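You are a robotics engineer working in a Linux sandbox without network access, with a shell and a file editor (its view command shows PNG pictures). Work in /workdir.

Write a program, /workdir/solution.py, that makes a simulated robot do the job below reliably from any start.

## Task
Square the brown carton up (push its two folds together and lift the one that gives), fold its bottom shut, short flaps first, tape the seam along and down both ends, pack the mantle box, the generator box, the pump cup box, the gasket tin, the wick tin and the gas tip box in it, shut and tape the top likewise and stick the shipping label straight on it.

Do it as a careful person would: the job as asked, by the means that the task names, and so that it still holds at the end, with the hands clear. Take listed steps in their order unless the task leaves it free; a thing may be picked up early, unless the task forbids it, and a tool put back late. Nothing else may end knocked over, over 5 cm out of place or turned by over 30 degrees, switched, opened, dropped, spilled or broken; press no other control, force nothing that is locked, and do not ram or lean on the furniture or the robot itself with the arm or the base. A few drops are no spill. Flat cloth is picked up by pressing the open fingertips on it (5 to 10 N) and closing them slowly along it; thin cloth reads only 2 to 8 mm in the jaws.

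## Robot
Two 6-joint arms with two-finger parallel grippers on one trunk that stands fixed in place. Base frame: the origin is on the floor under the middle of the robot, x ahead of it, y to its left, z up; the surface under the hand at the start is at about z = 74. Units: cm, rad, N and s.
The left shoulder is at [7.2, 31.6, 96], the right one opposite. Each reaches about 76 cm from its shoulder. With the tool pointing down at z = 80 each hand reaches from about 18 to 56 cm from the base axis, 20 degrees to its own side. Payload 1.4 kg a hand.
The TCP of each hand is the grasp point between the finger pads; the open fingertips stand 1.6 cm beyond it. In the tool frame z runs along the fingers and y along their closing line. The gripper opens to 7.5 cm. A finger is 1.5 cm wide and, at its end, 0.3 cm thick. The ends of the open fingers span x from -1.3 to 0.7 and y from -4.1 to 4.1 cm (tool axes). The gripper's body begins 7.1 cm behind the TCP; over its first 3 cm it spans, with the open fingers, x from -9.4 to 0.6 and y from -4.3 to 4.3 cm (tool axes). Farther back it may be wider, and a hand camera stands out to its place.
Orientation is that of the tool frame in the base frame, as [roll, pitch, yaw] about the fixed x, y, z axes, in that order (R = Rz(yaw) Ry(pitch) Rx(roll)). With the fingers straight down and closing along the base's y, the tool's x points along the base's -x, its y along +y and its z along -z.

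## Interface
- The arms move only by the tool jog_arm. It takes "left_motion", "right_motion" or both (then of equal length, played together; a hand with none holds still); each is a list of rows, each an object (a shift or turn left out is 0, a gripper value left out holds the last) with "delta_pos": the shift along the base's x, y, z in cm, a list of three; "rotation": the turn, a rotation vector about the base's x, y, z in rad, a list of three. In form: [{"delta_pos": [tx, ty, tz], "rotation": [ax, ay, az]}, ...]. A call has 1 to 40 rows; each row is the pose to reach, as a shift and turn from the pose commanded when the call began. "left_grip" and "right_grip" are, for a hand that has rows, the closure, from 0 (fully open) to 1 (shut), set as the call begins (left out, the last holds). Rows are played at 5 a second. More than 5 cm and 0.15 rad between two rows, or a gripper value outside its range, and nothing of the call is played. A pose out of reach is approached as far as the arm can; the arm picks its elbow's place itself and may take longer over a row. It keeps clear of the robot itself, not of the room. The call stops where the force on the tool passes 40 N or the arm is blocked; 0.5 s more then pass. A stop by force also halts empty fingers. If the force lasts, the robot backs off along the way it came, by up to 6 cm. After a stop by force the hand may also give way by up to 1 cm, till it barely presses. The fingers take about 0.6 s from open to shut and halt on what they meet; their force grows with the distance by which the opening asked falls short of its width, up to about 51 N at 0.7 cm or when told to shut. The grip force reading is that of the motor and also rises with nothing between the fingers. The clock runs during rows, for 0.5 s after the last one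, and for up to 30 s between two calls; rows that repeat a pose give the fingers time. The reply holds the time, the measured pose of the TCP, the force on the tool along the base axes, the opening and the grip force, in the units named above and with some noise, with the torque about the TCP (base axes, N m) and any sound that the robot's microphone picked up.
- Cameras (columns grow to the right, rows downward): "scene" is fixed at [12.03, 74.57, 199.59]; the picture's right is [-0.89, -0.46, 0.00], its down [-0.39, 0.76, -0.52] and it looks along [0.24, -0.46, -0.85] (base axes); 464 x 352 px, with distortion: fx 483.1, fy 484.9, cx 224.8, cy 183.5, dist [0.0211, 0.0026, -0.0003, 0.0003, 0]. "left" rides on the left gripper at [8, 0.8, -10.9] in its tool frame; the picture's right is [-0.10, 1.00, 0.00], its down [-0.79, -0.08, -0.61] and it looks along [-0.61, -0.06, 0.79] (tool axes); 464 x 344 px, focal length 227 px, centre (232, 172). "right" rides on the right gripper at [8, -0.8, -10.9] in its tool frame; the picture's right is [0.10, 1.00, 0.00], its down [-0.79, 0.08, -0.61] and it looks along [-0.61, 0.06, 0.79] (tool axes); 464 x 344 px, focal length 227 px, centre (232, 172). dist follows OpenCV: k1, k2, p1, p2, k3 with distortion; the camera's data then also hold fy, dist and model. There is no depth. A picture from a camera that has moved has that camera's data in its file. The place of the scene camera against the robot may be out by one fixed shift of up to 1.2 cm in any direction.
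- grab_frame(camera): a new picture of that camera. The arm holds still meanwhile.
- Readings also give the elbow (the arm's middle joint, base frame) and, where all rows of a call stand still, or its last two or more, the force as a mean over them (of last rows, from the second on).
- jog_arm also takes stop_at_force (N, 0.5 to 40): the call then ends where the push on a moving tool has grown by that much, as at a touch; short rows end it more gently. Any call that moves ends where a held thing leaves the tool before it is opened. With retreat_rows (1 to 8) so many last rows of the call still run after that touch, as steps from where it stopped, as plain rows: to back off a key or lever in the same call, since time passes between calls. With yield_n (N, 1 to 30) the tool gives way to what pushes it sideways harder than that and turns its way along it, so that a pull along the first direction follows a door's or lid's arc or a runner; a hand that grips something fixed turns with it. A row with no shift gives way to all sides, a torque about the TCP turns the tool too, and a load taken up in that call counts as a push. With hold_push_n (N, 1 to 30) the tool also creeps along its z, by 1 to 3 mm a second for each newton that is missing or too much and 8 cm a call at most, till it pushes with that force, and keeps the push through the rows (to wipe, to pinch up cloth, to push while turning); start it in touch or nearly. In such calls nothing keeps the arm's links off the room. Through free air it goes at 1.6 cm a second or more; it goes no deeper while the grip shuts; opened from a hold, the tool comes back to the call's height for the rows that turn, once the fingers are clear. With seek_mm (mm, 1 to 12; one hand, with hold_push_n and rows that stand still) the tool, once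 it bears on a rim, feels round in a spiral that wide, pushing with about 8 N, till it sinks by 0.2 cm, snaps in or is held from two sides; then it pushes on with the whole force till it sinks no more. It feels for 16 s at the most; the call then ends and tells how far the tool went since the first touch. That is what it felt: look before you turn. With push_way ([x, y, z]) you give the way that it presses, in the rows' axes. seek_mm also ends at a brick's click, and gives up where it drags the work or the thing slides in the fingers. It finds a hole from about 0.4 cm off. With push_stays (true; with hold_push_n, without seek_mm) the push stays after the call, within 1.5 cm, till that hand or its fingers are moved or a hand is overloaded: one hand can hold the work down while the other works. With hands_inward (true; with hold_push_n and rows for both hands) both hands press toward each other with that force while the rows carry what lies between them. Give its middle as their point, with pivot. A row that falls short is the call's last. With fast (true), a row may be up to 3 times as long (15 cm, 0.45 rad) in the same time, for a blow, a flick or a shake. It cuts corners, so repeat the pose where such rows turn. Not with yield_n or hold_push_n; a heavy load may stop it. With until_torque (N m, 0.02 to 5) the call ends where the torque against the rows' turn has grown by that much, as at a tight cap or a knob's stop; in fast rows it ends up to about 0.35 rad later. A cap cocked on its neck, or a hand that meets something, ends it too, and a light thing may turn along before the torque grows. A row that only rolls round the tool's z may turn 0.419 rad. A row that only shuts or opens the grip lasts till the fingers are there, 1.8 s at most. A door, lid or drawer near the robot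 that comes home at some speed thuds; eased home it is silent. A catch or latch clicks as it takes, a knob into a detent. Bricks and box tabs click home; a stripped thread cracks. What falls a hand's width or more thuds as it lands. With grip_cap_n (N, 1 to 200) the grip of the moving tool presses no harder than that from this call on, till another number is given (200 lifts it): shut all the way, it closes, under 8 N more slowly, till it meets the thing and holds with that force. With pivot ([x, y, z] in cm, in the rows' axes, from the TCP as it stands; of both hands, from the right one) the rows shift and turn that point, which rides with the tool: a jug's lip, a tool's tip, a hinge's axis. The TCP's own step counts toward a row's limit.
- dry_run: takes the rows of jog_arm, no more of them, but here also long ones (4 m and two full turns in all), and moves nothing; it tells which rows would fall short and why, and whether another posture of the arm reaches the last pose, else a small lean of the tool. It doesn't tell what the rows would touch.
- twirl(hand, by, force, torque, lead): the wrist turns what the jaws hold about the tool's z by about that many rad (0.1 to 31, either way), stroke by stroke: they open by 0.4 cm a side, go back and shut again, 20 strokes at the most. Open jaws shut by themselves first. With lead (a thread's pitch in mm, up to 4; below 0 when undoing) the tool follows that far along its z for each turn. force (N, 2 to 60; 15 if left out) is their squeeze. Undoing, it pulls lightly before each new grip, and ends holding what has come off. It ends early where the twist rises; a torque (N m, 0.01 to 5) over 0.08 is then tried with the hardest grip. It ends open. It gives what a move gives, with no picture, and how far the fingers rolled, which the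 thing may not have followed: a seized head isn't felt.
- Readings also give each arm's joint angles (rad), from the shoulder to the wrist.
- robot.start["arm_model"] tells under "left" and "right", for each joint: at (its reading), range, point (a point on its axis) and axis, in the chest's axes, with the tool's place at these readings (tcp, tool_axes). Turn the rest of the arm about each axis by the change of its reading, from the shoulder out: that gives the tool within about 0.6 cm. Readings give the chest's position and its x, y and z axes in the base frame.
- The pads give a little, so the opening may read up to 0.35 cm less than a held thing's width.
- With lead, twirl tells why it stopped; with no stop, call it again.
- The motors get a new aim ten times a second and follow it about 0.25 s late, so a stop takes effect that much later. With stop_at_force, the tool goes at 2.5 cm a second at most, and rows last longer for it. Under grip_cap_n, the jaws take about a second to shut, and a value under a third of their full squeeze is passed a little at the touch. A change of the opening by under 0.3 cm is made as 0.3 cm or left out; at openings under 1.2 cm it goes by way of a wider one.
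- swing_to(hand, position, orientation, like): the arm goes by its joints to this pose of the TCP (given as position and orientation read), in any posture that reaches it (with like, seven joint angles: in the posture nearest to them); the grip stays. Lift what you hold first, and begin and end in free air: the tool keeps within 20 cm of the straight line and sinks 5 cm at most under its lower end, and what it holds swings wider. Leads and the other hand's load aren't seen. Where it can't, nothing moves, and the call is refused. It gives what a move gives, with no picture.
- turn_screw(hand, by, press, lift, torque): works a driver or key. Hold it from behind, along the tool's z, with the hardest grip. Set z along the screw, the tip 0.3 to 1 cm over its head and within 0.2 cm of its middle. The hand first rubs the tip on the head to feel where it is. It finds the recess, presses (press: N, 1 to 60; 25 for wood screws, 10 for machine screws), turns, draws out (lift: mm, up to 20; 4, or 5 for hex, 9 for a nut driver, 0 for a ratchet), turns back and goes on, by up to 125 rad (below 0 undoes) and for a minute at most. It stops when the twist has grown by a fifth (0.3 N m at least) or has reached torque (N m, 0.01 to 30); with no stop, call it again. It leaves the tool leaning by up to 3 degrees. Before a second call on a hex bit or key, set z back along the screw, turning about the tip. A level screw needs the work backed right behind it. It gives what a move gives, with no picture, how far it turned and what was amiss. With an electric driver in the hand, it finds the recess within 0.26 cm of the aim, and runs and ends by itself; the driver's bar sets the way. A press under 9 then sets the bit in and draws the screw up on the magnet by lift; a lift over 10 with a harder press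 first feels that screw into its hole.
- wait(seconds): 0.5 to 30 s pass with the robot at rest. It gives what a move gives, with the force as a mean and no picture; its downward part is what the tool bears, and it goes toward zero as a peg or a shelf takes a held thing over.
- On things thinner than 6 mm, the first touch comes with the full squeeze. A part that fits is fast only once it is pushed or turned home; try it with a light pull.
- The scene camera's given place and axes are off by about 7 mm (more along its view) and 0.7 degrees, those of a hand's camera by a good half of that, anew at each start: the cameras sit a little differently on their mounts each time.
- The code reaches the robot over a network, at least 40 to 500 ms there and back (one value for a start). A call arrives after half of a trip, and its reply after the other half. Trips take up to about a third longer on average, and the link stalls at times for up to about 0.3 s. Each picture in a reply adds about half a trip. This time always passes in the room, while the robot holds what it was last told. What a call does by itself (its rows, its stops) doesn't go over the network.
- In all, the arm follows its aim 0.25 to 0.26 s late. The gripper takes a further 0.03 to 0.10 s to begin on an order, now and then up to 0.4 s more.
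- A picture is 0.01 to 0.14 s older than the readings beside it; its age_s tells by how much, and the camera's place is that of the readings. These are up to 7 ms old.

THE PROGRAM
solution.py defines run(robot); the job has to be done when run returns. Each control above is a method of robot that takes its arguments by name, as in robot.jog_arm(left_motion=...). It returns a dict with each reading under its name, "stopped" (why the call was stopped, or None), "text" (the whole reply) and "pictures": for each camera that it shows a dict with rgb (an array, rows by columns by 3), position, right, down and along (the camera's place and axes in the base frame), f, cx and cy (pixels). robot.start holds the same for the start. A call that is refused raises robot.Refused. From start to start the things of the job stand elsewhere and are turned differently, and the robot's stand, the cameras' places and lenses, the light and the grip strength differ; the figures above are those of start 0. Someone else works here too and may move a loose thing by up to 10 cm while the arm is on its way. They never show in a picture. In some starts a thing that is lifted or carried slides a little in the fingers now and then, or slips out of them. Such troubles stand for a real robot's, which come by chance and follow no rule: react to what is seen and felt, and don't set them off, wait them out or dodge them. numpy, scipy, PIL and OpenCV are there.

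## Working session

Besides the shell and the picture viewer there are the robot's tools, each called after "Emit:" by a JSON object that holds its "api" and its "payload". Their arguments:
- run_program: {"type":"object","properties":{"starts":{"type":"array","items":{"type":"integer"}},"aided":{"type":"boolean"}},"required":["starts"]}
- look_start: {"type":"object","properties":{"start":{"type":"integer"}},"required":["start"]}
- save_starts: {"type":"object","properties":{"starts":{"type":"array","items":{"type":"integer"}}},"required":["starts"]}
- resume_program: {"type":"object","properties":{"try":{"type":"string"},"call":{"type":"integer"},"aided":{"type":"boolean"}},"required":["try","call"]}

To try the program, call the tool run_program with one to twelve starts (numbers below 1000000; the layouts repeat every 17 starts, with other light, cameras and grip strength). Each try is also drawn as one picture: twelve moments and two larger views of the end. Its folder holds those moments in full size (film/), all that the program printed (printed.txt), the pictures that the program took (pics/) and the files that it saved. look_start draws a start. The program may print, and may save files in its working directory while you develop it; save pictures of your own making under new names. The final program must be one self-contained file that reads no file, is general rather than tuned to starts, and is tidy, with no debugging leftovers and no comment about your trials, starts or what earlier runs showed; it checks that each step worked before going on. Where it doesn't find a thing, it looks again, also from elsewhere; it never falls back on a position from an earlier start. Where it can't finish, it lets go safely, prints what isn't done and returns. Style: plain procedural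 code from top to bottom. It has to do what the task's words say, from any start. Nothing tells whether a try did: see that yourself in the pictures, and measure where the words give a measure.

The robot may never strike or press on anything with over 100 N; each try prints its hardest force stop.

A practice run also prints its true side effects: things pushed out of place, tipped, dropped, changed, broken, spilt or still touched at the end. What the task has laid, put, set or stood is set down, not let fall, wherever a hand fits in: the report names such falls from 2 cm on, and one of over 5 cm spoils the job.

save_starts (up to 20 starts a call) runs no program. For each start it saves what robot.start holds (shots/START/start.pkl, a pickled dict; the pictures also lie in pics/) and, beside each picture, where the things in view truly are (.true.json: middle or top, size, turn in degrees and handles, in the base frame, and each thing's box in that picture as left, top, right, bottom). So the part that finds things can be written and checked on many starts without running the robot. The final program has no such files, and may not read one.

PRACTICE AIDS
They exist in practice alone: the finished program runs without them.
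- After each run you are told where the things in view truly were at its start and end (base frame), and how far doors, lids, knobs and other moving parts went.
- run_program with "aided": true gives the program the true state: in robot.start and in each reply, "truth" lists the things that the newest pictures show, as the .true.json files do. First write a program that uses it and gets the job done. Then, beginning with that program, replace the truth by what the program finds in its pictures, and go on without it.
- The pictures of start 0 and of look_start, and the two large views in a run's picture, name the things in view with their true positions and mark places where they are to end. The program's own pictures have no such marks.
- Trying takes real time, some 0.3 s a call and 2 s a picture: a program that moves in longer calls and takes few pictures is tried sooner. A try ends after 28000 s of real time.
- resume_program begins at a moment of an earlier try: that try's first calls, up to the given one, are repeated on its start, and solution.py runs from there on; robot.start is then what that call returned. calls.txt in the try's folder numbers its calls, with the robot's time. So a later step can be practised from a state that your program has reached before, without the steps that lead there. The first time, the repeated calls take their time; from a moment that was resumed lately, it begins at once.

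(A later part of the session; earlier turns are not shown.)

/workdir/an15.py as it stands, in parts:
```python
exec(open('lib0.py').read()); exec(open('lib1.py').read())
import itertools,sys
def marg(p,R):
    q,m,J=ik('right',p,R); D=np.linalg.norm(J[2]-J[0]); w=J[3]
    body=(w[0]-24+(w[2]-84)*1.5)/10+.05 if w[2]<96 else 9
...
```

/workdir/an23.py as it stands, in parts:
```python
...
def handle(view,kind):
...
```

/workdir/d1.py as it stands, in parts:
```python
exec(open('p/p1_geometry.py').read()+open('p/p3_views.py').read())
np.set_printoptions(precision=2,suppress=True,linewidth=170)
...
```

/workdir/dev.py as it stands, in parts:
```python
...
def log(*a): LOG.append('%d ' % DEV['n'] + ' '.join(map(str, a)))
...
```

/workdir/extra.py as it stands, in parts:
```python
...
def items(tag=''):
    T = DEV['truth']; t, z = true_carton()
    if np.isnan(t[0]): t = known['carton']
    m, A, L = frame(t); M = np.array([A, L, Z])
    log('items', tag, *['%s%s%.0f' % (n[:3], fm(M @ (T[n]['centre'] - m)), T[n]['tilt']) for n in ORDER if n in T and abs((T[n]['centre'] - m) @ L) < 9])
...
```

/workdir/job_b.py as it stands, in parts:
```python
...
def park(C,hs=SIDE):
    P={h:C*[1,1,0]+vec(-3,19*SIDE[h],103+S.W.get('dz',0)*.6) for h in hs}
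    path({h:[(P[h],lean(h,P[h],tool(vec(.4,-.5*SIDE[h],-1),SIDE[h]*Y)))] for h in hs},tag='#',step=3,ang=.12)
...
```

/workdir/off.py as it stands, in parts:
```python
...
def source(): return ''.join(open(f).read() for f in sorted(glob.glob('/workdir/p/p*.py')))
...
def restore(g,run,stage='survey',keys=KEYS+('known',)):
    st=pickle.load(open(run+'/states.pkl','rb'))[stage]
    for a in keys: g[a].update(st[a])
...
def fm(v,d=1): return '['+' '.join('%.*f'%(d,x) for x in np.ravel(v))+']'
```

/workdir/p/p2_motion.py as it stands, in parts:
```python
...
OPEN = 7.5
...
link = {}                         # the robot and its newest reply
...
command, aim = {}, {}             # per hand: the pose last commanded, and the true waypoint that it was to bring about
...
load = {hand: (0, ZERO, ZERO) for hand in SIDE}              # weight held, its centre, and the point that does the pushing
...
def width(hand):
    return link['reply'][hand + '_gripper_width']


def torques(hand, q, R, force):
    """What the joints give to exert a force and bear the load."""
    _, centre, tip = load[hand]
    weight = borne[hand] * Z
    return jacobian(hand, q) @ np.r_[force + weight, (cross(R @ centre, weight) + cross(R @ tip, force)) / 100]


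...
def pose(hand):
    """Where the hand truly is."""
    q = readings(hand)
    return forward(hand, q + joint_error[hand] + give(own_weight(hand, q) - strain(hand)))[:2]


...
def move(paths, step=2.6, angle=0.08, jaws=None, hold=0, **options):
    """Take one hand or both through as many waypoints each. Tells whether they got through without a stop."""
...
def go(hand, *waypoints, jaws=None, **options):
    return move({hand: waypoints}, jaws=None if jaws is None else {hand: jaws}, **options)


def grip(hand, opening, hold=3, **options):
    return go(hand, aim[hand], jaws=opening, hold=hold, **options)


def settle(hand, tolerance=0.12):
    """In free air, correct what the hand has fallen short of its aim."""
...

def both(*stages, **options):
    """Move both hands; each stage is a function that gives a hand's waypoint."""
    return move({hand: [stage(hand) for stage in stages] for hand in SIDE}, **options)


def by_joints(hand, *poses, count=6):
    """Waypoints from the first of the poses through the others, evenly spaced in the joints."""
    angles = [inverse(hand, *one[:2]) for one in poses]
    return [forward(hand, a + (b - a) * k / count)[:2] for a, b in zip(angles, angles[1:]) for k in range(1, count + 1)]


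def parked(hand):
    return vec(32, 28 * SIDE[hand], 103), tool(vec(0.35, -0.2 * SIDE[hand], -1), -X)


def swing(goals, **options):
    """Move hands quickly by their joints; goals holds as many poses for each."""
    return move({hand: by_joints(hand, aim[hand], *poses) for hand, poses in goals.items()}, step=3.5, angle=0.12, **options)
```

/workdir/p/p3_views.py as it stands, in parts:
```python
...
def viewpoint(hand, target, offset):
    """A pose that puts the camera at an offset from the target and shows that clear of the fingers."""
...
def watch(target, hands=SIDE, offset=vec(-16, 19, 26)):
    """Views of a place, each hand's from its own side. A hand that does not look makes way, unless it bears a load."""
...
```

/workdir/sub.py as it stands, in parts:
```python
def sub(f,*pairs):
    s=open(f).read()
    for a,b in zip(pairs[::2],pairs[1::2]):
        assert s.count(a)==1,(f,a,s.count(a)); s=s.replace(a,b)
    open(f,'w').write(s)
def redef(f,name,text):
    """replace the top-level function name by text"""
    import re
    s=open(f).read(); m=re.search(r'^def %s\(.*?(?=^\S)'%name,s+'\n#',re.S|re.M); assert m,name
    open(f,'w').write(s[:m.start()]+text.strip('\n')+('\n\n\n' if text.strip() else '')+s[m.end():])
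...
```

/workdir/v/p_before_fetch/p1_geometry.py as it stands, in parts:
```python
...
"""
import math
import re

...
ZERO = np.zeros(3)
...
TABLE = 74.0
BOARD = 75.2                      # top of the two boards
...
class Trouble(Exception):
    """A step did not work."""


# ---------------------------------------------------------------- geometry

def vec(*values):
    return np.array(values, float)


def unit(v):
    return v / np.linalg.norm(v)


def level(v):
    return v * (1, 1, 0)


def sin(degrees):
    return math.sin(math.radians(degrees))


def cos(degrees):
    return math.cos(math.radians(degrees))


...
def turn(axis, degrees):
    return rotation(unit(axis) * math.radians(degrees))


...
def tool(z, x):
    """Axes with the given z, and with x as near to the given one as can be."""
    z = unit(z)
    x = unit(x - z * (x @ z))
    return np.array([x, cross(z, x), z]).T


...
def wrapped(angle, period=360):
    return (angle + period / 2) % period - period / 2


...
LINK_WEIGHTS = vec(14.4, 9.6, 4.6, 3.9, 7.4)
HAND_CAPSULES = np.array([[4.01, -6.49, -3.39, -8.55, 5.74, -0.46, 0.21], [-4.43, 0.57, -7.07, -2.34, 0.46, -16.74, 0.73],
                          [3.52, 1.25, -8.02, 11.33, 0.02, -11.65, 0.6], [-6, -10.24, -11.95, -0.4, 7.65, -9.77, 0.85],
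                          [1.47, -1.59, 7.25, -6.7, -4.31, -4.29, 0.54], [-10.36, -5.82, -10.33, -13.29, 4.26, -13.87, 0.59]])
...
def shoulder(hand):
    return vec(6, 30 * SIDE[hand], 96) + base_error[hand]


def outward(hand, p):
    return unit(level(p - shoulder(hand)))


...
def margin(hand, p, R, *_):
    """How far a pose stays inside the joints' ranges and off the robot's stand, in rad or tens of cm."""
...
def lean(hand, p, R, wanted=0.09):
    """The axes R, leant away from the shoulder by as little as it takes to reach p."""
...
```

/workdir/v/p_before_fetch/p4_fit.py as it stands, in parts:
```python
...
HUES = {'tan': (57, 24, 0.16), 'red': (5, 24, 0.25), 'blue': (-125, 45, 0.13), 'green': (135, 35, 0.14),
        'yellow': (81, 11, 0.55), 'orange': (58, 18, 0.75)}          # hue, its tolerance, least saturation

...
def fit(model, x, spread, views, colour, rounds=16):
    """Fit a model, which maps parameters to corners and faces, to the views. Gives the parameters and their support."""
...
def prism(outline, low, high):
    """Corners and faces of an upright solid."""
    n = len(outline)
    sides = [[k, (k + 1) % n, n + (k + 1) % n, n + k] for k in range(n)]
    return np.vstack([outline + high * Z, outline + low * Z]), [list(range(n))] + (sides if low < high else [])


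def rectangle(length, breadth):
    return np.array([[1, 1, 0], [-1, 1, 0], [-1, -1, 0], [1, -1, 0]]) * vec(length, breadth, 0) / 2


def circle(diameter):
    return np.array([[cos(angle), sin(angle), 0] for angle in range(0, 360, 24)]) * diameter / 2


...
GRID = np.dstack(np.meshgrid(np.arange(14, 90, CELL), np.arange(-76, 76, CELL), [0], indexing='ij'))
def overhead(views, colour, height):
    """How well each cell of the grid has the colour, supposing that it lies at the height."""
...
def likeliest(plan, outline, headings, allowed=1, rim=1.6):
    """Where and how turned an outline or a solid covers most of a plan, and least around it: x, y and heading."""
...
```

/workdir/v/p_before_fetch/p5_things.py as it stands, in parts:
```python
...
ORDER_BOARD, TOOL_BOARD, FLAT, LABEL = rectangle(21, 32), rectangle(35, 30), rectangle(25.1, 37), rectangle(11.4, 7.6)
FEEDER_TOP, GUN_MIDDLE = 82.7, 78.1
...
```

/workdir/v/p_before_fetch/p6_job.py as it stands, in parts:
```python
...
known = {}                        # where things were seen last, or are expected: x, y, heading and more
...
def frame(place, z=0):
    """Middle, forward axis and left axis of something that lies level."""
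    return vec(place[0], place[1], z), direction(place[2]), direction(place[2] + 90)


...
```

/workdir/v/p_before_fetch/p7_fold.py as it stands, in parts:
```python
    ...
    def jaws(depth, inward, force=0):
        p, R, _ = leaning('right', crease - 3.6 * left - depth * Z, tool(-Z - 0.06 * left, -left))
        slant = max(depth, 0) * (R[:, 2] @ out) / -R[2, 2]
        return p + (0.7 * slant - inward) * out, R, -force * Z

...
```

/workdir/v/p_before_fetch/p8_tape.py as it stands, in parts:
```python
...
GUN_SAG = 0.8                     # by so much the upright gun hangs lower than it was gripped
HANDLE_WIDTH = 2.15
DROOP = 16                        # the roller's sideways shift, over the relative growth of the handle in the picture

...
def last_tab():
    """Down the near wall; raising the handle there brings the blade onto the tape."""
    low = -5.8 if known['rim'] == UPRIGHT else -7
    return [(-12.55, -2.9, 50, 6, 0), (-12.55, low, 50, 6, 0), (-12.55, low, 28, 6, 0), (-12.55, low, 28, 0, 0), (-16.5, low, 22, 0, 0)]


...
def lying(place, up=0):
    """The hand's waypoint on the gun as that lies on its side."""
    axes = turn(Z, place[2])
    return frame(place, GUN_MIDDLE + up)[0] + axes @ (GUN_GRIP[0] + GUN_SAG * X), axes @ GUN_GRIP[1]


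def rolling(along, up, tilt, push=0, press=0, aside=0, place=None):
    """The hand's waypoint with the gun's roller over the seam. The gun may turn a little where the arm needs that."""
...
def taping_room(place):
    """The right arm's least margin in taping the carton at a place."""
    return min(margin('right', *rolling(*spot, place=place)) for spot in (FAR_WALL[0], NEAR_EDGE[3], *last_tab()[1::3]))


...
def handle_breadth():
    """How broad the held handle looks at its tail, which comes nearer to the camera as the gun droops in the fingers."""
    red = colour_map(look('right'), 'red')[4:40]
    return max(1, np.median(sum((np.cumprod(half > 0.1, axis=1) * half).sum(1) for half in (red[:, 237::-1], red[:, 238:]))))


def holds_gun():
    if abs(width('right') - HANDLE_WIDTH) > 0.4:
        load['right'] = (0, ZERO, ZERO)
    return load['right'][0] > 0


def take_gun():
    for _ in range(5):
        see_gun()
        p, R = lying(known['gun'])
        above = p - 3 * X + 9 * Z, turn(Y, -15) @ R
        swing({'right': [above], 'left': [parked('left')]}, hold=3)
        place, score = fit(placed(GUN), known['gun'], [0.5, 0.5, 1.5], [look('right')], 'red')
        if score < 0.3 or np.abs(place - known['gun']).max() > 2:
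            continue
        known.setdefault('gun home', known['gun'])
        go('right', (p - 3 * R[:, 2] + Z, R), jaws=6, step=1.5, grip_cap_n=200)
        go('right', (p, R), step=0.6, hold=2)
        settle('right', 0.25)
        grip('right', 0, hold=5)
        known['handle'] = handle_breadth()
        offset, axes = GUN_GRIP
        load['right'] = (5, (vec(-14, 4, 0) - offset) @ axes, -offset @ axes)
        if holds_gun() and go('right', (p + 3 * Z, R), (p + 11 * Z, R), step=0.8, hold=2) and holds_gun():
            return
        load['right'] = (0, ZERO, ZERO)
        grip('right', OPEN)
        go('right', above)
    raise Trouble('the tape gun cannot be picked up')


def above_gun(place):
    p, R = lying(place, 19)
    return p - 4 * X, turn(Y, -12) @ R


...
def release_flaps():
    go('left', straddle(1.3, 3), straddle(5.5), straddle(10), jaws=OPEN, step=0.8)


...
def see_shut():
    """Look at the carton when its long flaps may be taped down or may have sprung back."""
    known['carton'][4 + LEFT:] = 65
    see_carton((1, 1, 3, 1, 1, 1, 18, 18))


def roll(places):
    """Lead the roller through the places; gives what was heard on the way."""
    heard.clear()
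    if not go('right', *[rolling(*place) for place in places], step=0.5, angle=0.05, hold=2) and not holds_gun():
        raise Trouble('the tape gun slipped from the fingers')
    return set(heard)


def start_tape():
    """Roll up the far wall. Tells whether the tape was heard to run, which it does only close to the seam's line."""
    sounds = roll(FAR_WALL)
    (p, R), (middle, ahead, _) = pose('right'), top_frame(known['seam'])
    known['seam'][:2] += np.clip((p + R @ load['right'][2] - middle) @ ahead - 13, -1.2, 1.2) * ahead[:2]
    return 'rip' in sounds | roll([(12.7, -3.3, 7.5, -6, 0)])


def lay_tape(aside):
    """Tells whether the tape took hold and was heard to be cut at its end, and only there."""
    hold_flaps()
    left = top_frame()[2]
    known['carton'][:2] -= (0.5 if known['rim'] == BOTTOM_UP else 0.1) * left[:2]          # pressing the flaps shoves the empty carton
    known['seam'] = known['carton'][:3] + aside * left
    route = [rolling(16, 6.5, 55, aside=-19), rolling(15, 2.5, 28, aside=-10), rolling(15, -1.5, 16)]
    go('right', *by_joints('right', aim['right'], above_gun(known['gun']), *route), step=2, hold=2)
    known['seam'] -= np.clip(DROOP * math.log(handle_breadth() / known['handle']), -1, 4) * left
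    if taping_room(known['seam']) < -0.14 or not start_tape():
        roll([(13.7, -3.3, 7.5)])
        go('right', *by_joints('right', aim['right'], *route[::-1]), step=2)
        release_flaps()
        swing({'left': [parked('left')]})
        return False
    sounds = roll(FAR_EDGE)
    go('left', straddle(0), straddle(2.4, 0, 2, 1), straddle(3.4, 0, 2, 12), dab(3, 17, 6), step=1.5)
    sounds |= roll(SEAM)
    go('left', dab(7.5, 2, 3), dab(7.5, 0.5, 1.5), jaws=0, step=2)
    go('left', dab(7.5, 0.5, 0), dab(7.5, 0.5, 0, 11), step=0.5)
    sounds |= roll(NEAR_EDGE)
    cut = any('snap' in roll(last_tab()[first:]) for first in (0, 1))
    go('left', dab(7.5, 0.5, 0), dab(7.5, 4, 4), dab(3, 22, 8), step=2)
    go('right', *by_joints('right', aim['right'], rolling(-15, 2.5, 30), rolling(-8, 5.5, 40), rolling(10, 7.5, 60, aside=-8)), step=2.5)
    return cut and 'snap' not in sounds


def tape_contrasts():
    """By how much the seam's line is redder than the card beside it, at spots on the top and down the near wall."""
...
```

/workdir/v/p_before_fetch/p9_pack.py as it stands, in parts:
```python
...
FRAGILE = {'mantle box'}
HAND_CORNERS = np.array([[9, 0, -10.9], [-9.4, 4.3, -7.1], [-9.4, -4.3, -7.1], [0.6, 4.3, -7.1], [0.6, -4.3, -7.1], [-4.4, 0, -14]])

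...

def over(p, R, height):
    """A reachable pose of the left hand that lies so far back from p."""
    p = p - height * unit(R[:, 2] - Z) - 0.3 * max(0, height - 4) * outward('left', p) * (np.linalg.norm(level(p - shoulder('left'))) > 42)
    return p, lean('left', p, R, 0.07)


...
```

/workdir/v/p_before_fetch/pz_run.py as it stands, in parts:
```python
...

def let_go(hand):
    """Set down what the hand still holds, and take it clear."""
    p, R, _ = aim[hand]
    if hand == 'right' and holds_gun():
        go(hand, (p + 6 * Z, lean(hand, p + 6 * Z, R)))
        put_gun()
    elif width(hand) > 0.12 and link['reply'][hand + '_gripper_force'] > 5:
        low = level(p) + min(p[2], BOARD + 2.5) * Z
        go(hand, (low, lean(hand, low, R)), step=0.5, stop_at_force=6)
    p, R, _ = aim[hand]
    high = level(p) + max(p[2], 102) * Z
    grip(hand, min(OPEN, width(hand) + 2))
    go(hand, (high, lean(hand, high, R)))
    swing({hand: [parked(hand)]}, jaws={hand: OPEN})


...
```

```bash
cd /workdir; python3 - <<'E'
from sub import *
sub('p/p4_fit.py',"'orange': (58, 18, 0.75)}","'orange': (60, 20, 0.62)}")
redef('p/p5_things.py','inside','''
def inside(outline, place, margin=0, points=GRID):
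    """Which of the points lie over a rectangle, with a margin."""
    return (np.abs((level(points) - vec(place[0], place[1], 0)) @ turn(Z, place[2])) <= outline.max(0) + margin).all(-1)
''')
sub('p/p1_geometry.py','import math\n','import itertools\nimport math\n','''    """A step did not work."""
''','''    """A step did not work."""


class Slipped(Trouble):
    """The tape gun has left the fingers."""
''')
sub('p/p2_motion.py','''def swing(goals, **options):
    """Move hands quickly by their joints; goals holds as many poses for each."""
    return move({hand: by_joints(hand, aim[hand], *poses) for hand, poses in goals.items()}, step=3.5, angle=0.12, **options)
''','''def swing(goals, **options):
    """Move hands quickly by their joints; goals holds as many poses for each."""
    return move({hand: by_joints(hand, aim[hand], *poses) for hand, poses in goals.items()}, step=3.5, angle=0.12, **options)


def withdraw(hand):
    """Let go, rise and park."""
    p, R, _ = aim[hand]
    high = level(p) + max(p[2], 102) * Z
    go(hand, (p, R), jaws=min(OPEN, width(hand) + 2), hold=3)
    go(hand, (high, lean(hand, high, R)))
    swing({hand: [parked(hand)]}, jaws={hand: OPEN})
''')
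redef('p/pz_run.py','let_go','''
def let_go(hand):
    """Set down what the hand still holds, and take it clear."""
    p, R, _ = aim[hand]
    if hand == 'right' and holds_gun():
        go(hand, (p + 6 * Z, lean(hand, p + 6 * Z, R)))
        put_gun()
    elif grips(hand):
        low = level(p) + min(p[2], BOARD + 2.5) * Z
        go(hand, (low, lean(hand, low, R)), step=0.5, stop_at_force=6)
    withdraw(hand)
''')
sub('p/p2_motion.py','''def torques(hand''','''def grips(hand):
    return width(hand) > 0.12 and link['reply'][hand + '_gripper_force'] > 5


def torques(hand''')
T='p/p8_tape.py'
redef(T,'holds_gun','''
def holds_gun():
    if not grips('right') or not 1.7 < width('right') < 3.6:
        load['right'] = (0, ZERO, ZERO)
    return load['right'][0] > 0


def carry(*waypoints, **options):
    """Move the hand with the gun in it."""
    go('right', *waypoints, **options)
    if not holds_gun():
        raise Slipped('the tape gun slipped from the fingers')
''')
sub(T,"HANDLE_WIDTH = 2.15\n","")
sub(T,'''        if holds_gun() and go('right', (p + 3 * Z, R), (p + 11 * Z, R), step=0.8, hold=2) and holds_gun():
            return
        load['right'] = (0, ZERO, ZERO)
''','''        if holds_gun() and width('right') < 2.55:
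            return carry((p + 3 * Z, R), (p + 11 * Z, R), step=0.8, hold=2)
        load['right'] = (0, ZERO, ZERO)
''')
redef(T,'put_gun','''
def lay_down(p, R):
    """Lower the gun and let go of it. It lands early if it has slid in the fingers."""
    settle('right')
    carry((p + 0.3 * Z, R), step=0.6)
    p = p + max(0, pose('right')[0][2] - p[2] - 0.7) * Z
    load['right'] = (0, ZERO, ZERO)
    go('right', (p, R), hold=8)
    grip('right', width('right') + 3.1)
    go('right', (p - 3 * R[:, 2] + Z, R), over('right', p - 3 * R[:, 2], R, 13))


def put_gun():
    known['gun'] = home = known['gun home']
    carry(*by_joints('right', aim['right'], above_gun(home), lying(home, 8)), step=2.5, hold=2)
    lay_down(*lying(home))
''')
sub(T,'''    if not go('right', *[rolling(*place) for place in places], step=0.5, angle=0.05, hold=2) and not holds_gun():
        raise Trouble('the tape gun slipped from the fingers')
''','''    carry(*[rolling(*place) for place in places], step=0.5, angle=0.05, hold=2)
''')
sub(T,'''    return 'rip' in sounds | roll([(12.7, -3.3, 7.5, -6, 0)])
''','''    if 'rip' in sounds | roll([(12.7, -3.3, 7.5, -6, 0)]):
        return True
    roll([(13.7, -3.3, 7.5)])
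    return False
''')
sub(T,'''    """Tells whether the tape took hold and was heard to be cut at its end, and only there."""
''','''    """Notes whether the tape took hold and was heard to be cut at its end, and only there."""
''','''    go('right', *by_joints('right', aim['right'], above_gun(known['gun']), *route), step=2, hold=2)
    known['seam'] -= np.clip(DROOP * math.log(handle_breadth() / known['handle']), -1, 4) * left
    if taping_room(known['seam']) < -0.14 or not start_tape():
        roll([(13.7, -3.3, 7.5)])
        go('right', *by_joints('right', aim['right'], *route[::-1]), step=2)
        release_flaps()
        swing({'left': [parked('left')]})
        return False
''','''    carry(*by_joints('right', aim['right'], above_gun(known['gun']), *route), step=2, hold=2)
    droop = DROOP * math.log(handle_breadth() / known['handle'])
    known['seam'] -= droop * left
    if not -1.5 < droop < 4 or taping_room(known['seam']) < -0.14 or not start_tape():
        carry(*by_joints('right', aim['right'], *route[::-1]), step=2)
        release_flaps()
        swing({'left': [parked('left')]})
        return
''','''    cut = any('snap' in roll(last_tab()[first:]) for first in (0, 1))
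''','''    known['tape cut'] = any('snap' in roll(last_tab()[first:]) for first in (0, 1)) and 'snap' not in sounds
''','''    go('right', *by_joints('right', aim['right'], rolling(-15''','''    carry(*by_joints('right', aim['right'], rolling(-15''','''    return cut and 'snap' not in sounds
''','')
sub(T,'''        take_gun()
        whole = lay_tape(aside)
        put_gun()
        if whole and tape_contrasts().min() > 0.25:
            return
''','''        known['tape cut'] = False
        try:
            take_gun()
            lay_tape(aside)
            put_gun()
        except Slipped:
            withdraw('right')
            withdraw('left')
            fetch_gun()
        if known['tape cut'] and tape_contrasts().min() > 0.25:
            return
''')
# over() becomes general
P='p/p9_pack.py'
redef(P,'over','')
s=open(P).read().replace('over(p, R, ',"over('left', p, R, "); open(P,'w').write(s)
sub('p/p2_motion.py','''def both(''','''def over(hand, p, R, height):
    """A reachable pose that lies so far back from p."""
    p = p - height * unit(R[:, 2] - Z) - 0.3 * max(0, height - 4) * outward(hand, p) * (np.linalg.norm(level(p - shoulder(hand))) > 42)
    return p, lean(hand, p, R, 0.07)


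def both(''')
s=open(P).read(); line=[l for l in s.split('\n') if l.startswith('HAND_CORNERS')][0]; open(P,'w').write(s.replace(line+'\n',''))
sub('p/p1_geometry.py','HAND_CAPSULES = ',line+'\nHAND_CAPSULES = ')
open('p/p8b_fetch.py','w').write('''

# ---------------------------------------------------------------- a gun that has fallen

# The gun's parts about the middle of its handle.
HANDLE, TAPE_ROLL = prism(rectangle(12.6, 2.15), -1.4, 1.4), prism(circle(11) + vec(12.35, 2.78, 0), -2.4, 2.4)
ROLLER = vec(22.85, -3.08, 0)
GUN_HULL = np.vstack([HANDLE[0], TAPE_ROLL[0], prism(rectangle(3, 3) + ROLLER, -2.9, 2.9)[0]])

# Per roll that the gun can rest at: the rise of its nose there, and the rise and roll to let go of it at, from where it tips on.
RESTS = {0: (0, 0, 0), 180: (0, 20, -103), -90: (22, 20, -55), 90: (6, 6, 55)}


def gun_axes(yaw, rise, roll):
    return turn(Z, yaw) @ turn(Y, -rise) @ turn(X, roll)


def tumbled(solid):
    """The model of a part of the gun: the handle's middle, and the gun's heading, rise and roll."""
    return lambda x: (solid[0] @ gun_axes(*x[3:]).T + x[:3], solid[1])


def find_handle(views):
    return likeliest(overhead(views, 'red', 77.5), rectangle(12.6, 2.4), range(0, 180, 9), ~inside(ORDER_BOARD, known['order board'], 2))


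def find_fallen_gun(views):
    """The red handle tells where the gun lies, and the roll of tape which way round."""
    x, y, angle, _ = find_handle(views)
    options = []
    for end, roll in itertools.product((0, 180), RESTS):
        place, score = fit(tumbled(HANDLE), (x, y, 77.3, angle + end, RESTS[roll][0], roll), (1.2, 1.2, 1, 5, 5, 3), views, 'red', 12)
        options.append((score + fit(tumbled(TAPE_ROLL), place, (0.4, 0.4, 0.4, 2, 3, 8), views, 'orange', 8)[1], score, place))
    return max(options, key=lambda option: option[0])[1:]


def see_fallen_gun():
    x, y = known['table edge'], known['gun home'][1] + 10
    views = []
    for target, back in (((x + 20, y - 5), 8), ((x + 2, y + 4), 0), ((x + 36, y + 4), 16), ((64, -4), 16)):
        views += watch(frame((*target, 0), TABLE)[0], ['right'], vec(-back, 0, 38))
        guess = find_handle(views)
        if guess[3] > 0.3:
            middle = frame(guess, 77)[0]
            close = [watch(middle, ['right'], vec(-max(0, 0.4 * (middle[0] - 30)), side, 34))[0] for side in (-5, 7)]
            score, place = find_fallen_gun(close)
            if score > 0.3:
                return place
    raise Trouble('the fallen tape gun is not to be seen')


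def floor_under(points):
    """The height of what lies under the points, or close beside them."""
    things = ((TOOL_BOARD, known['tool board'], 0, BOARD), (rectangle(17, 12), known['label'], 1, FEEDER_TOP),
              (rectangle(23, 16), known['carton'], 1.5, known['rim'] + 6))
    heights = [np.where(inside(outline, place, room, points), top, TABLE) for outline, place, room, top in things]
    return np.max(heights + [200 * ((points[:, 1] < known['label'][1] - 8) | (points[:, 0] > known['sheet']))], axis=0)


def has_room(p, R, carried=np.zeros((0, 3))):
    """Whether the right hand can be at a pose, with points that it carries."""
    points = p + np.vstack([HAND_CORNERS, carried]) @ R.T
    return (points[:, 2] > floor_under(points) + 1).all() and margin('right', p, R) > 0.04


def grips_on_gun(place):
    """The ways to take the handle from above: the hand's pose, and the same in the gun's axes once that has settled in the jaws."""
    axes, roll = gun_axes(*place[3:]), min(RESTS, key=lambda roll: abs(wrapped(roll - place[5])))
    up = turn(X, -roll) @ Z
    for side, pitch, along, facing in itertools.product((0, 12, -12), (15, 0, 30, -15, 45, -30, 60, -45), (3.5, 1, -2), (1, -1)):
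        held = along * X - 0.4 * up, tool(X * sin(pitch) - up * cos(pitch), -facing * X)
        p, R = place[:3] + axes @ held[0], axes @ turn(X, side) @ held[1]
        clear = np.linalg.norm(held[0] + held[1] @ vec(-9.4, 0, -7.1) - TAPE_ROLL[0].mean(0)) > (9 if roll % 180 else 6)
        if clear and has_room(p, R) and has_room(p - 4 * R[:, 2], R):
            yield (p, R), held, roll


def rests_for_gun(roll):
    """Poses to let go of the gun at, the nearest to its home first."""
    home = known['gun home']
    middle = frame(home)[0] - turn(Z, home[2]) @ (ROLLER - 8 * X)
    places = itertools.product(range(-120, 121, 20), (0, 4, -4, 8, -8, 12), (0, 3, 6, 9, 12))
    for yaw, ahead, aside in sorted(places, key=lambda place: abs(place[0]) / 5 + abs(place[1]) + place[2]):
        axes = gun_axes(home[2] + yaw, *RESTS[roll][1:])
        p = middle + vec(ahead, aside, 0) - 8 * level(axes[:, 0])
        points = p + GUN_HULL @ axes.T
        floor = floor_under(points)
        if floor.max() <= BOARD and p[0] > known['table edge'] + 3:
            yield p + (floor - points[:, 2]).max() * Z, axes


def plan_fetch(place):
    """The hand's poses to pick the gun up at, to carry it through and to lay it down at."""
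    options = list(grips_on_gun(place))
    for middle, axes in rests_for_gun(options[0][2]) if options else ():
        for pick, (offset, R), _ in options:
            rest = middle + axes @ offset, axes @ R
            for height in (10, 17, 26) if has_room(*rest) else ():
                way = by_joints('right', *[(p + height * Z, lean('right', p + height * Z, S, 0.05)) for p, S in (pick, rest)])
                if all(has_room(*waypoint, (GUN_HULL - offset) @ R) for waypoint in way):
                    return pick, [(pick[0] + height * Z, lean('right', pick[0] + height * Z, pick[1], 0.05))] + way, rest
    raise Trouble('the fallen tape gun is out of reach')


def fetch_gun():
    """Bring the gun back to its place, hub up. That may take several grips."""
    see_shut()
    for _ in range(5):
        place, home = see_fallen_gun(), known['gun home']
        axes = gun_axes(*place[3:])
        known['gun'] = np.r_[(place[:3] + axes @ ROLLER)[:2], wrapped(place[3])]
        if axes[2, 2] > 0.98 and (np.abs(known['gun'] - home) < (3, 3, 9)).all():
            return
        (p, R), way, rest = plan_fetch(place)
        swing({'right': [way[0]]}, jaws={'right': 6}, grip_cap_n=200)
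        go('right', (p - 4 * R[:, 2], R))
        go('right', (p, R), step=0.6, hold=2)
        grip('right', 0, hold=5)
        load['right'] = (5, (place[:3] + axes @ vec(8.85, 0.9, 0) - p) @ R, ZERO)
        try:
            carry((p + 3 * Z, R), way[0], step=0.8)
            carry(*way[1:], (rest[0] + 5 * Z, rest[1]), step=1.5, angle=0.06, hold=2)
            lay_down(*rest)
        except Slipped:
            withdraw('right')
    raise Trouble('the tape gun cannot be put back')
''')
E
ls p; cat build.py; cat > an34.py <<'E'
import sys,time
from off import *
G={}; exec(source(),G); globals().update({k:v for k,v in G.items() if not k.startswith('__')})
P={17:(30.8,-25,78.1,-8,0,0),18:(70,-20,77.4,200,22,-90),19:(27.8,-23,74.6,10,34,-90),20:(64,7,77.4,290,22,-90),21:(60,-3,77.4,241,22,-90),22:(37.3,-50.3,78.1,28,0,0),23:(37.5,-28.1,77.3,-4,0,180),24:(65,7,77.3,267,22,-90),26:(37.6,-25.4,76.9,16,0,0)}
for s,x in P.items():
    restore(G,'runs/142_start%d'%s,'fold_flaps'); G['known']['gun home']=known['gun']; t=time.time(); x=np.array(x,float); n=len(list(grips_on_gun(x)))
    xx,y=known['table edge'],known['gun'][1]+10
    M=[margin('right',*viewpoint('right',frame((*target,0),TABLE)[0],vec(-back,0,38))) for target, back in (((xx + 20, y - 5), 8), ((xx + 2, y + 4), 0), ((xx + 36, y + 4), 16), ((64, -4), 16))]
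    M+=[margin('right',*viewpoint('right',x[:3],vec(-max(0, 0.4 * (x[0] - 30)), -side, 34))) for side in (-5,7)]
    try: pick,way,rest=plan_fetch(x); o='%s z%s up %.0f -> %s z%s x%s'%(fm(pick[0]),fm(pick[1][:,2]),way[0][0][2]-pick[0][2],fm(rest[0]),fm(rest[1][:,2]),fm(rest[1][:,0]))
    except Trouble as e: o=str(e)
    print(s,n,o,'home',fm(known['gun']),fm(M,2),'%.1fs'%(time.time()-t))
E
python3 an34.py
```

```text
p1_geometry.py
p2_motion.py
p3_views.py
p4_fit.py
p5_things.py
p6_job.py
p7_fold.py
p8_tape.py
p8b_fetch.py
p9_pack.py
pa_label.py
pz_run.py
"""python3 build.py [final | run_folder last_stage_done] [stop_stage] -> solution.py"""
import sys,pickle,base64,os,glob,py_compile
src=''.join(open(f).read() for f in sorted(glob.glob('p/p*.py'))); a=sys.argv[1:]; blob=None
if a!=['final']:
    if a and a[0].startswith('runs'):
        st=pickle.load(open(a[0]+'/states.pkl','rb'))[a[1]]; a=a[2:]
        blob=base64.b64encode(pickle.dumps(st)).decode(); print('resume call',st['n'])
    src+='\nBLOB=%r\nSTOP=%r\nEXTRA=%r\n'%(blob,a[0] if a else None,open('extra.py').read())+open('dev.py').read()
open('solution.py','w').write(src); py_compile.compile('solution.py',doraise=True)
17 17 [34.3 -25.5 77.7] z[0.3 -0.0 -1.0] up 10 -> [42.6 -26.4 77.7] z[0.3 -0.0 -1.0] x[-1.0 0.0 -0.3] home [61.9 -29.6 -0.6] [0.11 0.07 0.10 -0.45 0.07 0.10] 0.1s
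18 0 the fallen tape gun is out of reach home [67.5 -29.0 0.9] [0.10 0.08 -0.70 -0.49 -0.45 0.07] 0.0s
19 0 the fallen tape gun is out of reach home [64.6 -40.5 0.4] [0.10 0.08 -0.02 -0.58 0.10 0.09] 0.1s
20 0 the fallen tape gun is out of reach home [52.7 -42.1 0.5] [0.13 0.01 0.17 -0.44 -3.22 -1.03] 0.0s
21 0 the fallen tape gun is out of reach home [56.5 -30.6 0.3] [0.12 0.08 0.18 -0.65 -1.44 0.00] 0.0s
22 30 [40.4 -48.7 77.7] z[0.2 0.1 -1.0] up 10 -> [34.3 -44.0 77.7] z[0.3 -0.0 -1.0] x[-1.0 0.0 -0.3] home [53.5 -47.4 -1.0] [0.09 0.05 0.14 -0.37 0.13 -0.03] 0.1s
23 33 [41.0 -28.3 76.9] z[0.3 -0.0 -1.0] up 10 -> [38.5 -26.4 80.4] z[0.3 1.0 -0.1] x[-0.9 0.2 -0.4] home [57.7 -35.2 2.0] [0.08 0.09 0.13 -0.47 0.13 0.06] 0.1s
24 0 the fallen tape gun is out of reach home [61.4 -39.0 2.0] [0.10 0.08 0.17 -0.52 -3.34 -1.18] 0.1s
26 34 [41.0 -24.4 76.5] z[0.2 0.1 -1.0] up 10 -> [41.8 -36.0 77.7] z[0.3 0.0 -1.0] x[-1.0 -0.0 -0.3] home [61.2 -39.1 0.1] [0.10 0.08 0.18 -0.49 0.12 0.08] 0.1s
```

```bash
cd /workdir; cat > an35.py <<'E'
from off import *
G={}; exec(source(),G); globals().update({k:v for k,v in G.items() if not k.startswith('__')})
for s,place in ((19,vec(27.8,-23,74.6,10,34,-90)),(19,vec(20.4,-23.1,75.4,0,29,-90)),(21,vec(60,-3,77.4,241,22,-90))):
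  restore(G,'runs/142_start%d'%s,'fold_flaps'); axes=gun_axes(*place[3:]); up=turn(X,90)@Z; print(s)
  for side,facing,along in itertools.product((0,12) if s==19 else (0,25),(1,) if s==19 else (-1,),(3.5,0,-3)):
    o=[]
    for pitch in (-45,-30,-15,0,15):
        held = along * X - 0.4 * up, tool(X * sin(pitch) - up * cos(pitch), -facing * X)
        p, R = place[:3] + axes @ held[0], axes @ turn(X, side) @ held[1]
        c=np.linalg.norm(held[0] + held[1] @ vec(-9.4, 0, -7.1) - TAPE_ROLL[0].mean(0)); pts=p+HAND_CORNERS@R.T
        o.append('c%.0f f%3.0f m%5.2f'%(c,(pts[:,2]-floor_under(pts)).min(),min(margin('right',p,R),margin('right',p-4*R[:,2],R))))
    print(side,along,' | '.join(o))
E
python3 an35.py
```

```text
19
0 3.5 c3 f-16 m 0.27 | c5 f-14 m 0.20 | c7 f-12 m 0.01 | c9 f-10 m-0.30 | c12 f-10 m-0.43
0 0 c1 f-18 m 0.23 | c4 f-16 m 0.04 | c7 f-14 m-0.33 | c10 f-12 m-0.43 | c13 f  1 m-0.43
0 -3 c4 f-20 m 0.10 | c5 f-17 m-0.21 | c8 f-15 m-0.43 | c11 f-14 m-0.43 | c14 f -1 m-0.97
12 3.5 c3 f-15 m 0.27 | c5 f  8 m 0.20 | c7 f  8 m 0.07 | c9 f  6 m-0.25 | c12 f  2 m-0.42
12 0 c1 f-17 m 0.24 | c4 f  6 m 0.09 | c7 f  6 m-0.27 | c10 f  4 m-0.43 | c13 f  0 m-0.43
12 -3 c4 f-19 m 0.15 | c5 f  5 m-0.16 | c8 f  4 m-0.43 | c11 f  2 m-0.43 | c14 f -1 m-0.99
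19
0 3.5 c3 f  7 m 0.19 | c5 f 10 m-0.15 | c7 f  9 m-0.43 | c9 f  8 m-0.43 | c12 f  4 m-0.43
0 0 c1 f  5 m-0.14 | c4 f  8 m-0.36 | c7 f  8 m-0.43 | c10 f  6 m-0.43 | c13 f  3 m-0.43
0 -3 c4 f-20 m-0.33 | c5 f  7 m-0.43 | c8 f  6 m-0.43 | c11 f  5 m-0.43 | c14 f  1 m-0.43
12 3.5 c3 f  6 m 0.20 | c5 f  9 m-0.15 | c7 f  9 m-0.43 | c9 f  8 m-0.43 | c12 f  4 m-0.43
12 0 c1 f  5 m-0.13 | c4 f  7 m-0.36 | c7 f  7 m-0.43 | c10 f  6 m-0.43 | c13 f  2 m-1.45
12 -3 c4 f  3 m-0.33 | c5 f  6 m-0.43 | c8 f  5 m-0.43 | c11 f  5 m-0.43 | c14 f  1 m-2.29
21
0 3.5 c18 f 11 m-0.21 | c19 f-113 m-1.51 | c20 f-116 m-3.10 | c21 f-119 m-4.75 | c21 f-122 m-6.35
0 0 c20 f-113 m-0.80 | c21 f-115 m-2.16 | c23 f-117 m-3.85 | c24 f-120 m-5.62 | c24 f-123 m-7.33
0 -3 c22 f-114 m-1.34 | c24 f-116 m-2.78 | c25 f-118 m-4.54 | c27 f-121 m-6.40 | c27 f-124 m-8.21
25 3.5 c18 f-15 m 0.21 | c19 f-15 m 0.03 | c20 f -8 m-1.28 | c21 f -7 m-2.97 | c21 f-120 m-4.80
25 0 c20 f  7 m 0.14 | c21 f-12 m-0.67 | c23 f  6 m-2.04 | c24 f-119 m-3.84 | c24 f-122 m-5.78
25 -3 c22 f  6 m-0.08 | c24 f  7 m-1.28 | c25 f-117 m-2.74 | c27 f-120 m-4.63 | c27 f-123 m-6.66
```

```bash
cd /workdir && ls && wc -l p/*.py && cat build.py && cat extra.py
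```

```text
__pycache__
an1.py
an10.py
an11.py
an12.py
an13.py
an14.py
an15.py
an16.py
an17.py
an18.py
an19.py
an2.py
an20.py
an21.py
an22.py
an23.py
an24.py
an25.py
an26.py
an27.py
an28.py
an29.py
an3.py
an30.py
an31.py
an32.py
an33.py
an34.py
an35.py
an4.py
an5.py
an6.py
an7.py
an8.py
an9.py
build.py
c0.py
c1.py
c2.py
c3.py
c4.py
c5.py
col.py
cset.py
d1.py
dev.py
dry2.pkl
e1.png
e1.py
e10.py
e11.py
e12.py
e13.py
e14.py
e15.py
e16.py
e17.py
e2.png
e2.py
e20.py
e3.py
e30.png
e4.py
e45.png
e5.py
e6.py
e60.png
e7.py
e8.py
e9.py
extra.py
fake.py
fake_extra.py
fk.sh
h.png
h0.png
h1.png
j_cal.py
job.py
job_a.py
job_b.py
kin.py
lay.py
lc.sh
lg.py
lg.sh
lib0.py
lib1.py
lib2.py
mk.py
mk.sh
mont.py
mosaic.py
off.py
ov.py
p
par.sh
pic.py
pics
rows.py
runs
shots
solution.py
start0
sub.py
t.py
t0.png
t1.png
t2.png
t2.py
t3.png
tabs.py
v
warp.py
  215 p/p1_geometry.py
  214 p/p2_motion.py
  166 p/p3_views.py
  178 p/p4_fit.py
   80 p/p5_things.py
  203 p/p6_job.py
  224 p/p7_fold.py
  281 p/p8_tape.py
  126 p/p8b_fetch.py
  230 p/p9_pack.py
   70 p/pa_label.py
   45 p/pz_run.py
 2032 total
"""python3 build.py [final | run_folder last_stage_done] [stop_stage] -> solution.py"""
import sys,pickle,base64,os,glob,py_compile
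src=''.join(open(f).read() for f in sorted(glob.glob('p/p*.py'))); a=sys.argv[1:]; blob=None
if a!=['final']:
    if a and a[0].startswith('runs'):
        st=pickle.load(open(a[0]+'/states.pkl','rb'))[a[1]]; a=a[2:]
        blob=base64.b64encode(pickle.dumps(st)).decode(); print('resume call',st['n'])
    src+='\nBLOB=%r\nSTOP=%r\nEXTRA=%r\n'%(blob,a[0] if a else None,open('extra.py').read())+open('dev.py').read()
open('solution.py','w').write(src); py_compile.compile('solution.py',doraise=True)
def wrap(name, after, before=None):
    g = globals(); f = g[name]
    def w(*a, **k):
        if before: before(*a, **k)
        r = f(*a, **k); after(r, *a, **k); return r
    w.__name__ = name; g[name] = w
    for i, s in enumerate(STEPS):
        if s is f: STEPS[i] = w
def true_carton(T=None):
    T = DEV['truth'] if T is None else T; up = known.get('rim', 92) < 88; end = 'top' if up else 'bottom'
    now = lambda n: T.get('brown carton ' + n, {}).get('now', np.nan)
    t = now('left wall'); t = 180 - now('back wall') if np.isnan(t) else t; sh = (t - 90) * (-1 if up else 1)
    fl = [now('%s %s flap' % (k, end)) for k in (('right', 'left') if up else ('left', 'right')) + ('front', 'back')]
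    if 'brown carton' not in T: return np.r_[np.nan, np.nan, np.nan, sh, fl], np.nan
    o = T['brown carton']; yaw = wrapped(o['yaw'], 180); c = np.array(o['centre']) - 7.67 * direction(yaw + 90 + np.nan_to_num(sh))
    return np.r_[c[:2], yaw, sh, fl], c[2]
SC = [0]
for n in ('fit', 'best_fit'): wrap(n, lambda r, *a, **k: SC.__setitem__(0, r[1]))
def _flat(r):
    o = DEV['truth'].get('brown carton inside'); log('flat', fm(r), '%.2f' % SC[0], 'true', o and fm(np.r_[(o['top'] + turn(Z, o['yaw']) @ vec(7.5, 4.45, 0))[:2], o['yaw'] + 90]))
wrap('see_flat', _flat)
def _carton(r, *a, **k):
    if LOG[-1].startswith('%d carton' % DEV['n']): LOG.pop()
    r = known['carton']; DEV['keep'](); t, z = true_carton(); log('carton', fm(r[:2]), fm(r[2:], 0), '%.2f' % SC[0], 'true', fm(t[:2]), fm(t[2:], 0), 'z%.1f' % z)
wrap('see_carton', _carton); wrap('see_flap', _carton)
def PEEK(tag=''):
    peek(tag)
def peek(tag=''):
    link['robot'].grab_frame(camera='scene'); t, z = true_carton(); log('peek', tag, fm(t[:2]), fm(t[2:], 0), 'z%.1f' % z, 'w%.2f' % width('right'))
for n in ('fold_far_flap', 'fold_flap', 'crease_flap', 'lead', 'slide_to'): wrap(n, lambda r, *a: None, lambda *a, n=n: log('>', n, a[0] if a else ''))
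def true_gun(T=None):
    from scipy.optimize import least_squares
    o = (T or DEV['truth']).get('red tape gun')
    if not o: return None
    c = np.array(o['centre']); v = np.array(o['handles'][0]) - c
    if o['tilt'] < 8: G = turn(Z, o['yaw'])
    else:
        f0 = turn(-Y, -10.6) @ -unit(v); f0 = unit(f0 - (f0 @ direction(100)) * direction(100)); s0 = -direction(100); G0 = np.array([f0, cross(s0, f0), s0]).T
        def res(r):
            G = rotation(r) @ G0
            return np.r_[(G @ vec(-9.3, -1.78, 0) - v) / 0.04, (G[:, 0] @ direction(o['yaw'] + 90)) / (0.005 * np.linalg.norm(G[:2, 0]) + 1e-4), (G[2, 2] - cos(o['tilt'])) / 0.005]
        G = rotation(least_squares(res, ZERO).x) @ G0
    return c + 14.16 * G[:, 0] - 4.85 * G[:, 1], G[:, 0], G[:, 1]
def gunpeek(tag=''):
    if DEV['fake']: return
    link['robot'].grab_frame(camera='scene'); link['robot'].grab_frame(camera='right'); g = true_gun(); t, z = true_carton(); p, R = pose('right'); o, a = GUN_GRIP; r = p + R @ (-o @ a)
    m, A, L = top_frame(); M = np.array([A, L, Z]); lam = lambda n: np.degrees(np.arcsin(n @ A))
    log('gun', tag, 'est', fm(M @ (r - m)), '%.0f' % lam(R @ a[0]), 'true', g and fm(M @ (g[0] - m)) + ' %.0f side %.0f skew %.0f/%.0f' % (lam(g[1]), np.degrees(np.arcsin(g[1] @ L)), wrapped(heading(cross(g[2], g[1])) - heading(L)), wrapped(heading(-R @ a[2]) - heading(L))), 'F', fm(M @ effort('right'), 0), fm(t[:2]), fm(t[2:], 0))
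wrap('roll', lambda r, p: gunpeek(fm(p[-1][:3]) + ' '.join(r)) if p in (FAR_WALL, FAR_EDGE, SEAM) else log('heard', *heard))
def items(tag=''):
    T = DEV['truth']; t, z = true_carton()
    if np.isnan(t[0]): t = known['carton']
    m, A, L = frame(t); M = np.array([A, L, Z])
    log('items', tag, *['%s%s%.0f' % (n[:3], fm(M @ (T[n]['centre'] - m)), T[n]['tilt']) for n in ORDER if n in T and abs((T[n]['centre'] - m) @ L) < 9])
wrap('fit_item', lambda r, n, *a: DEV['stage'] == 'pack' and log('item', n[:4], fm(r[0]), '%.2f' % r[1], n in DEV['truth'] and fm(np.r_[DEV['truth'][n]['centre'], DEV['truth'][n]['yaw']])))
wrap('take_item', lambda r, n: log('w%.2f p%.0f' % (width('left'), -57 * r[1][2, 0])))
wrap('best_fit', lambda r, m, st, *a: len(st[0]) == 4 and st[0][1] == 0 and log('inhand', fm(r[0]), '%.2f' % r[1], *['t%.0f' % o['tilt'] for n, o in DEV['truth'].items() if n in ORDER and o['centre'][2] > 85]))
wrap('handle_breadth', lambda r: log('breadth %.1f %.1f' % (r, 16 * math.log(r / known.get('handle', r)))))
wrap('draw_to', lambda r, *a: None, lambda *a: log('> draw'))
wrap('tape_contrasts', lambda r: log('tape', fm(100 * r, 0)))
wrap('find_label', lambda r, *a: log('label seen', fm(r[0]), '%.2f' % r[1]))
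wrap('hold_flaps', lambda r: log('held %.2f' % (pose('left')[0] - aim['left'][0])[2]))
wrap('check_label', lambda r: log('label score %.2f' % SC[0]))
wrap('pack', lambda r: items())
wrap('see_on_end', lambda r: log('on end', fm(known['on end']), '%.2f' % SC[0], *[fm(o['centre']) + '%.0f/%.0f' % (o['yaw'], o['tilt']) for n, o in DEV['truth'].items() if n == 'brown carton']))
wrap('see_gun', lambda r: log('gun at', fm(known['gun']), '%.2f' % SC[0], true_gun() and fm(true_gun()[0])))

def labelpeek(tag=''):
    link['robot'].grab_frame(camera='scene'); link['robot'].grab_frame(camera='right'); o = DEV['truth'].get('shipping label'); t, z = true_carton(); m, A, L = frame(t)
    log('label', tag, o and (o['centre'], o['yaw'], o['tilt'], o['foot_top_z']), o and fm([(o['centre'] - m) @ A, (o['centre'] - m) @ L, wrapped(o['yaw'] + 90 - t[2], 180)]))
wrap('take_label', lambda r: labelpeek('up')); wrap('stick_label', lambda r: labelpeek('end'))
```

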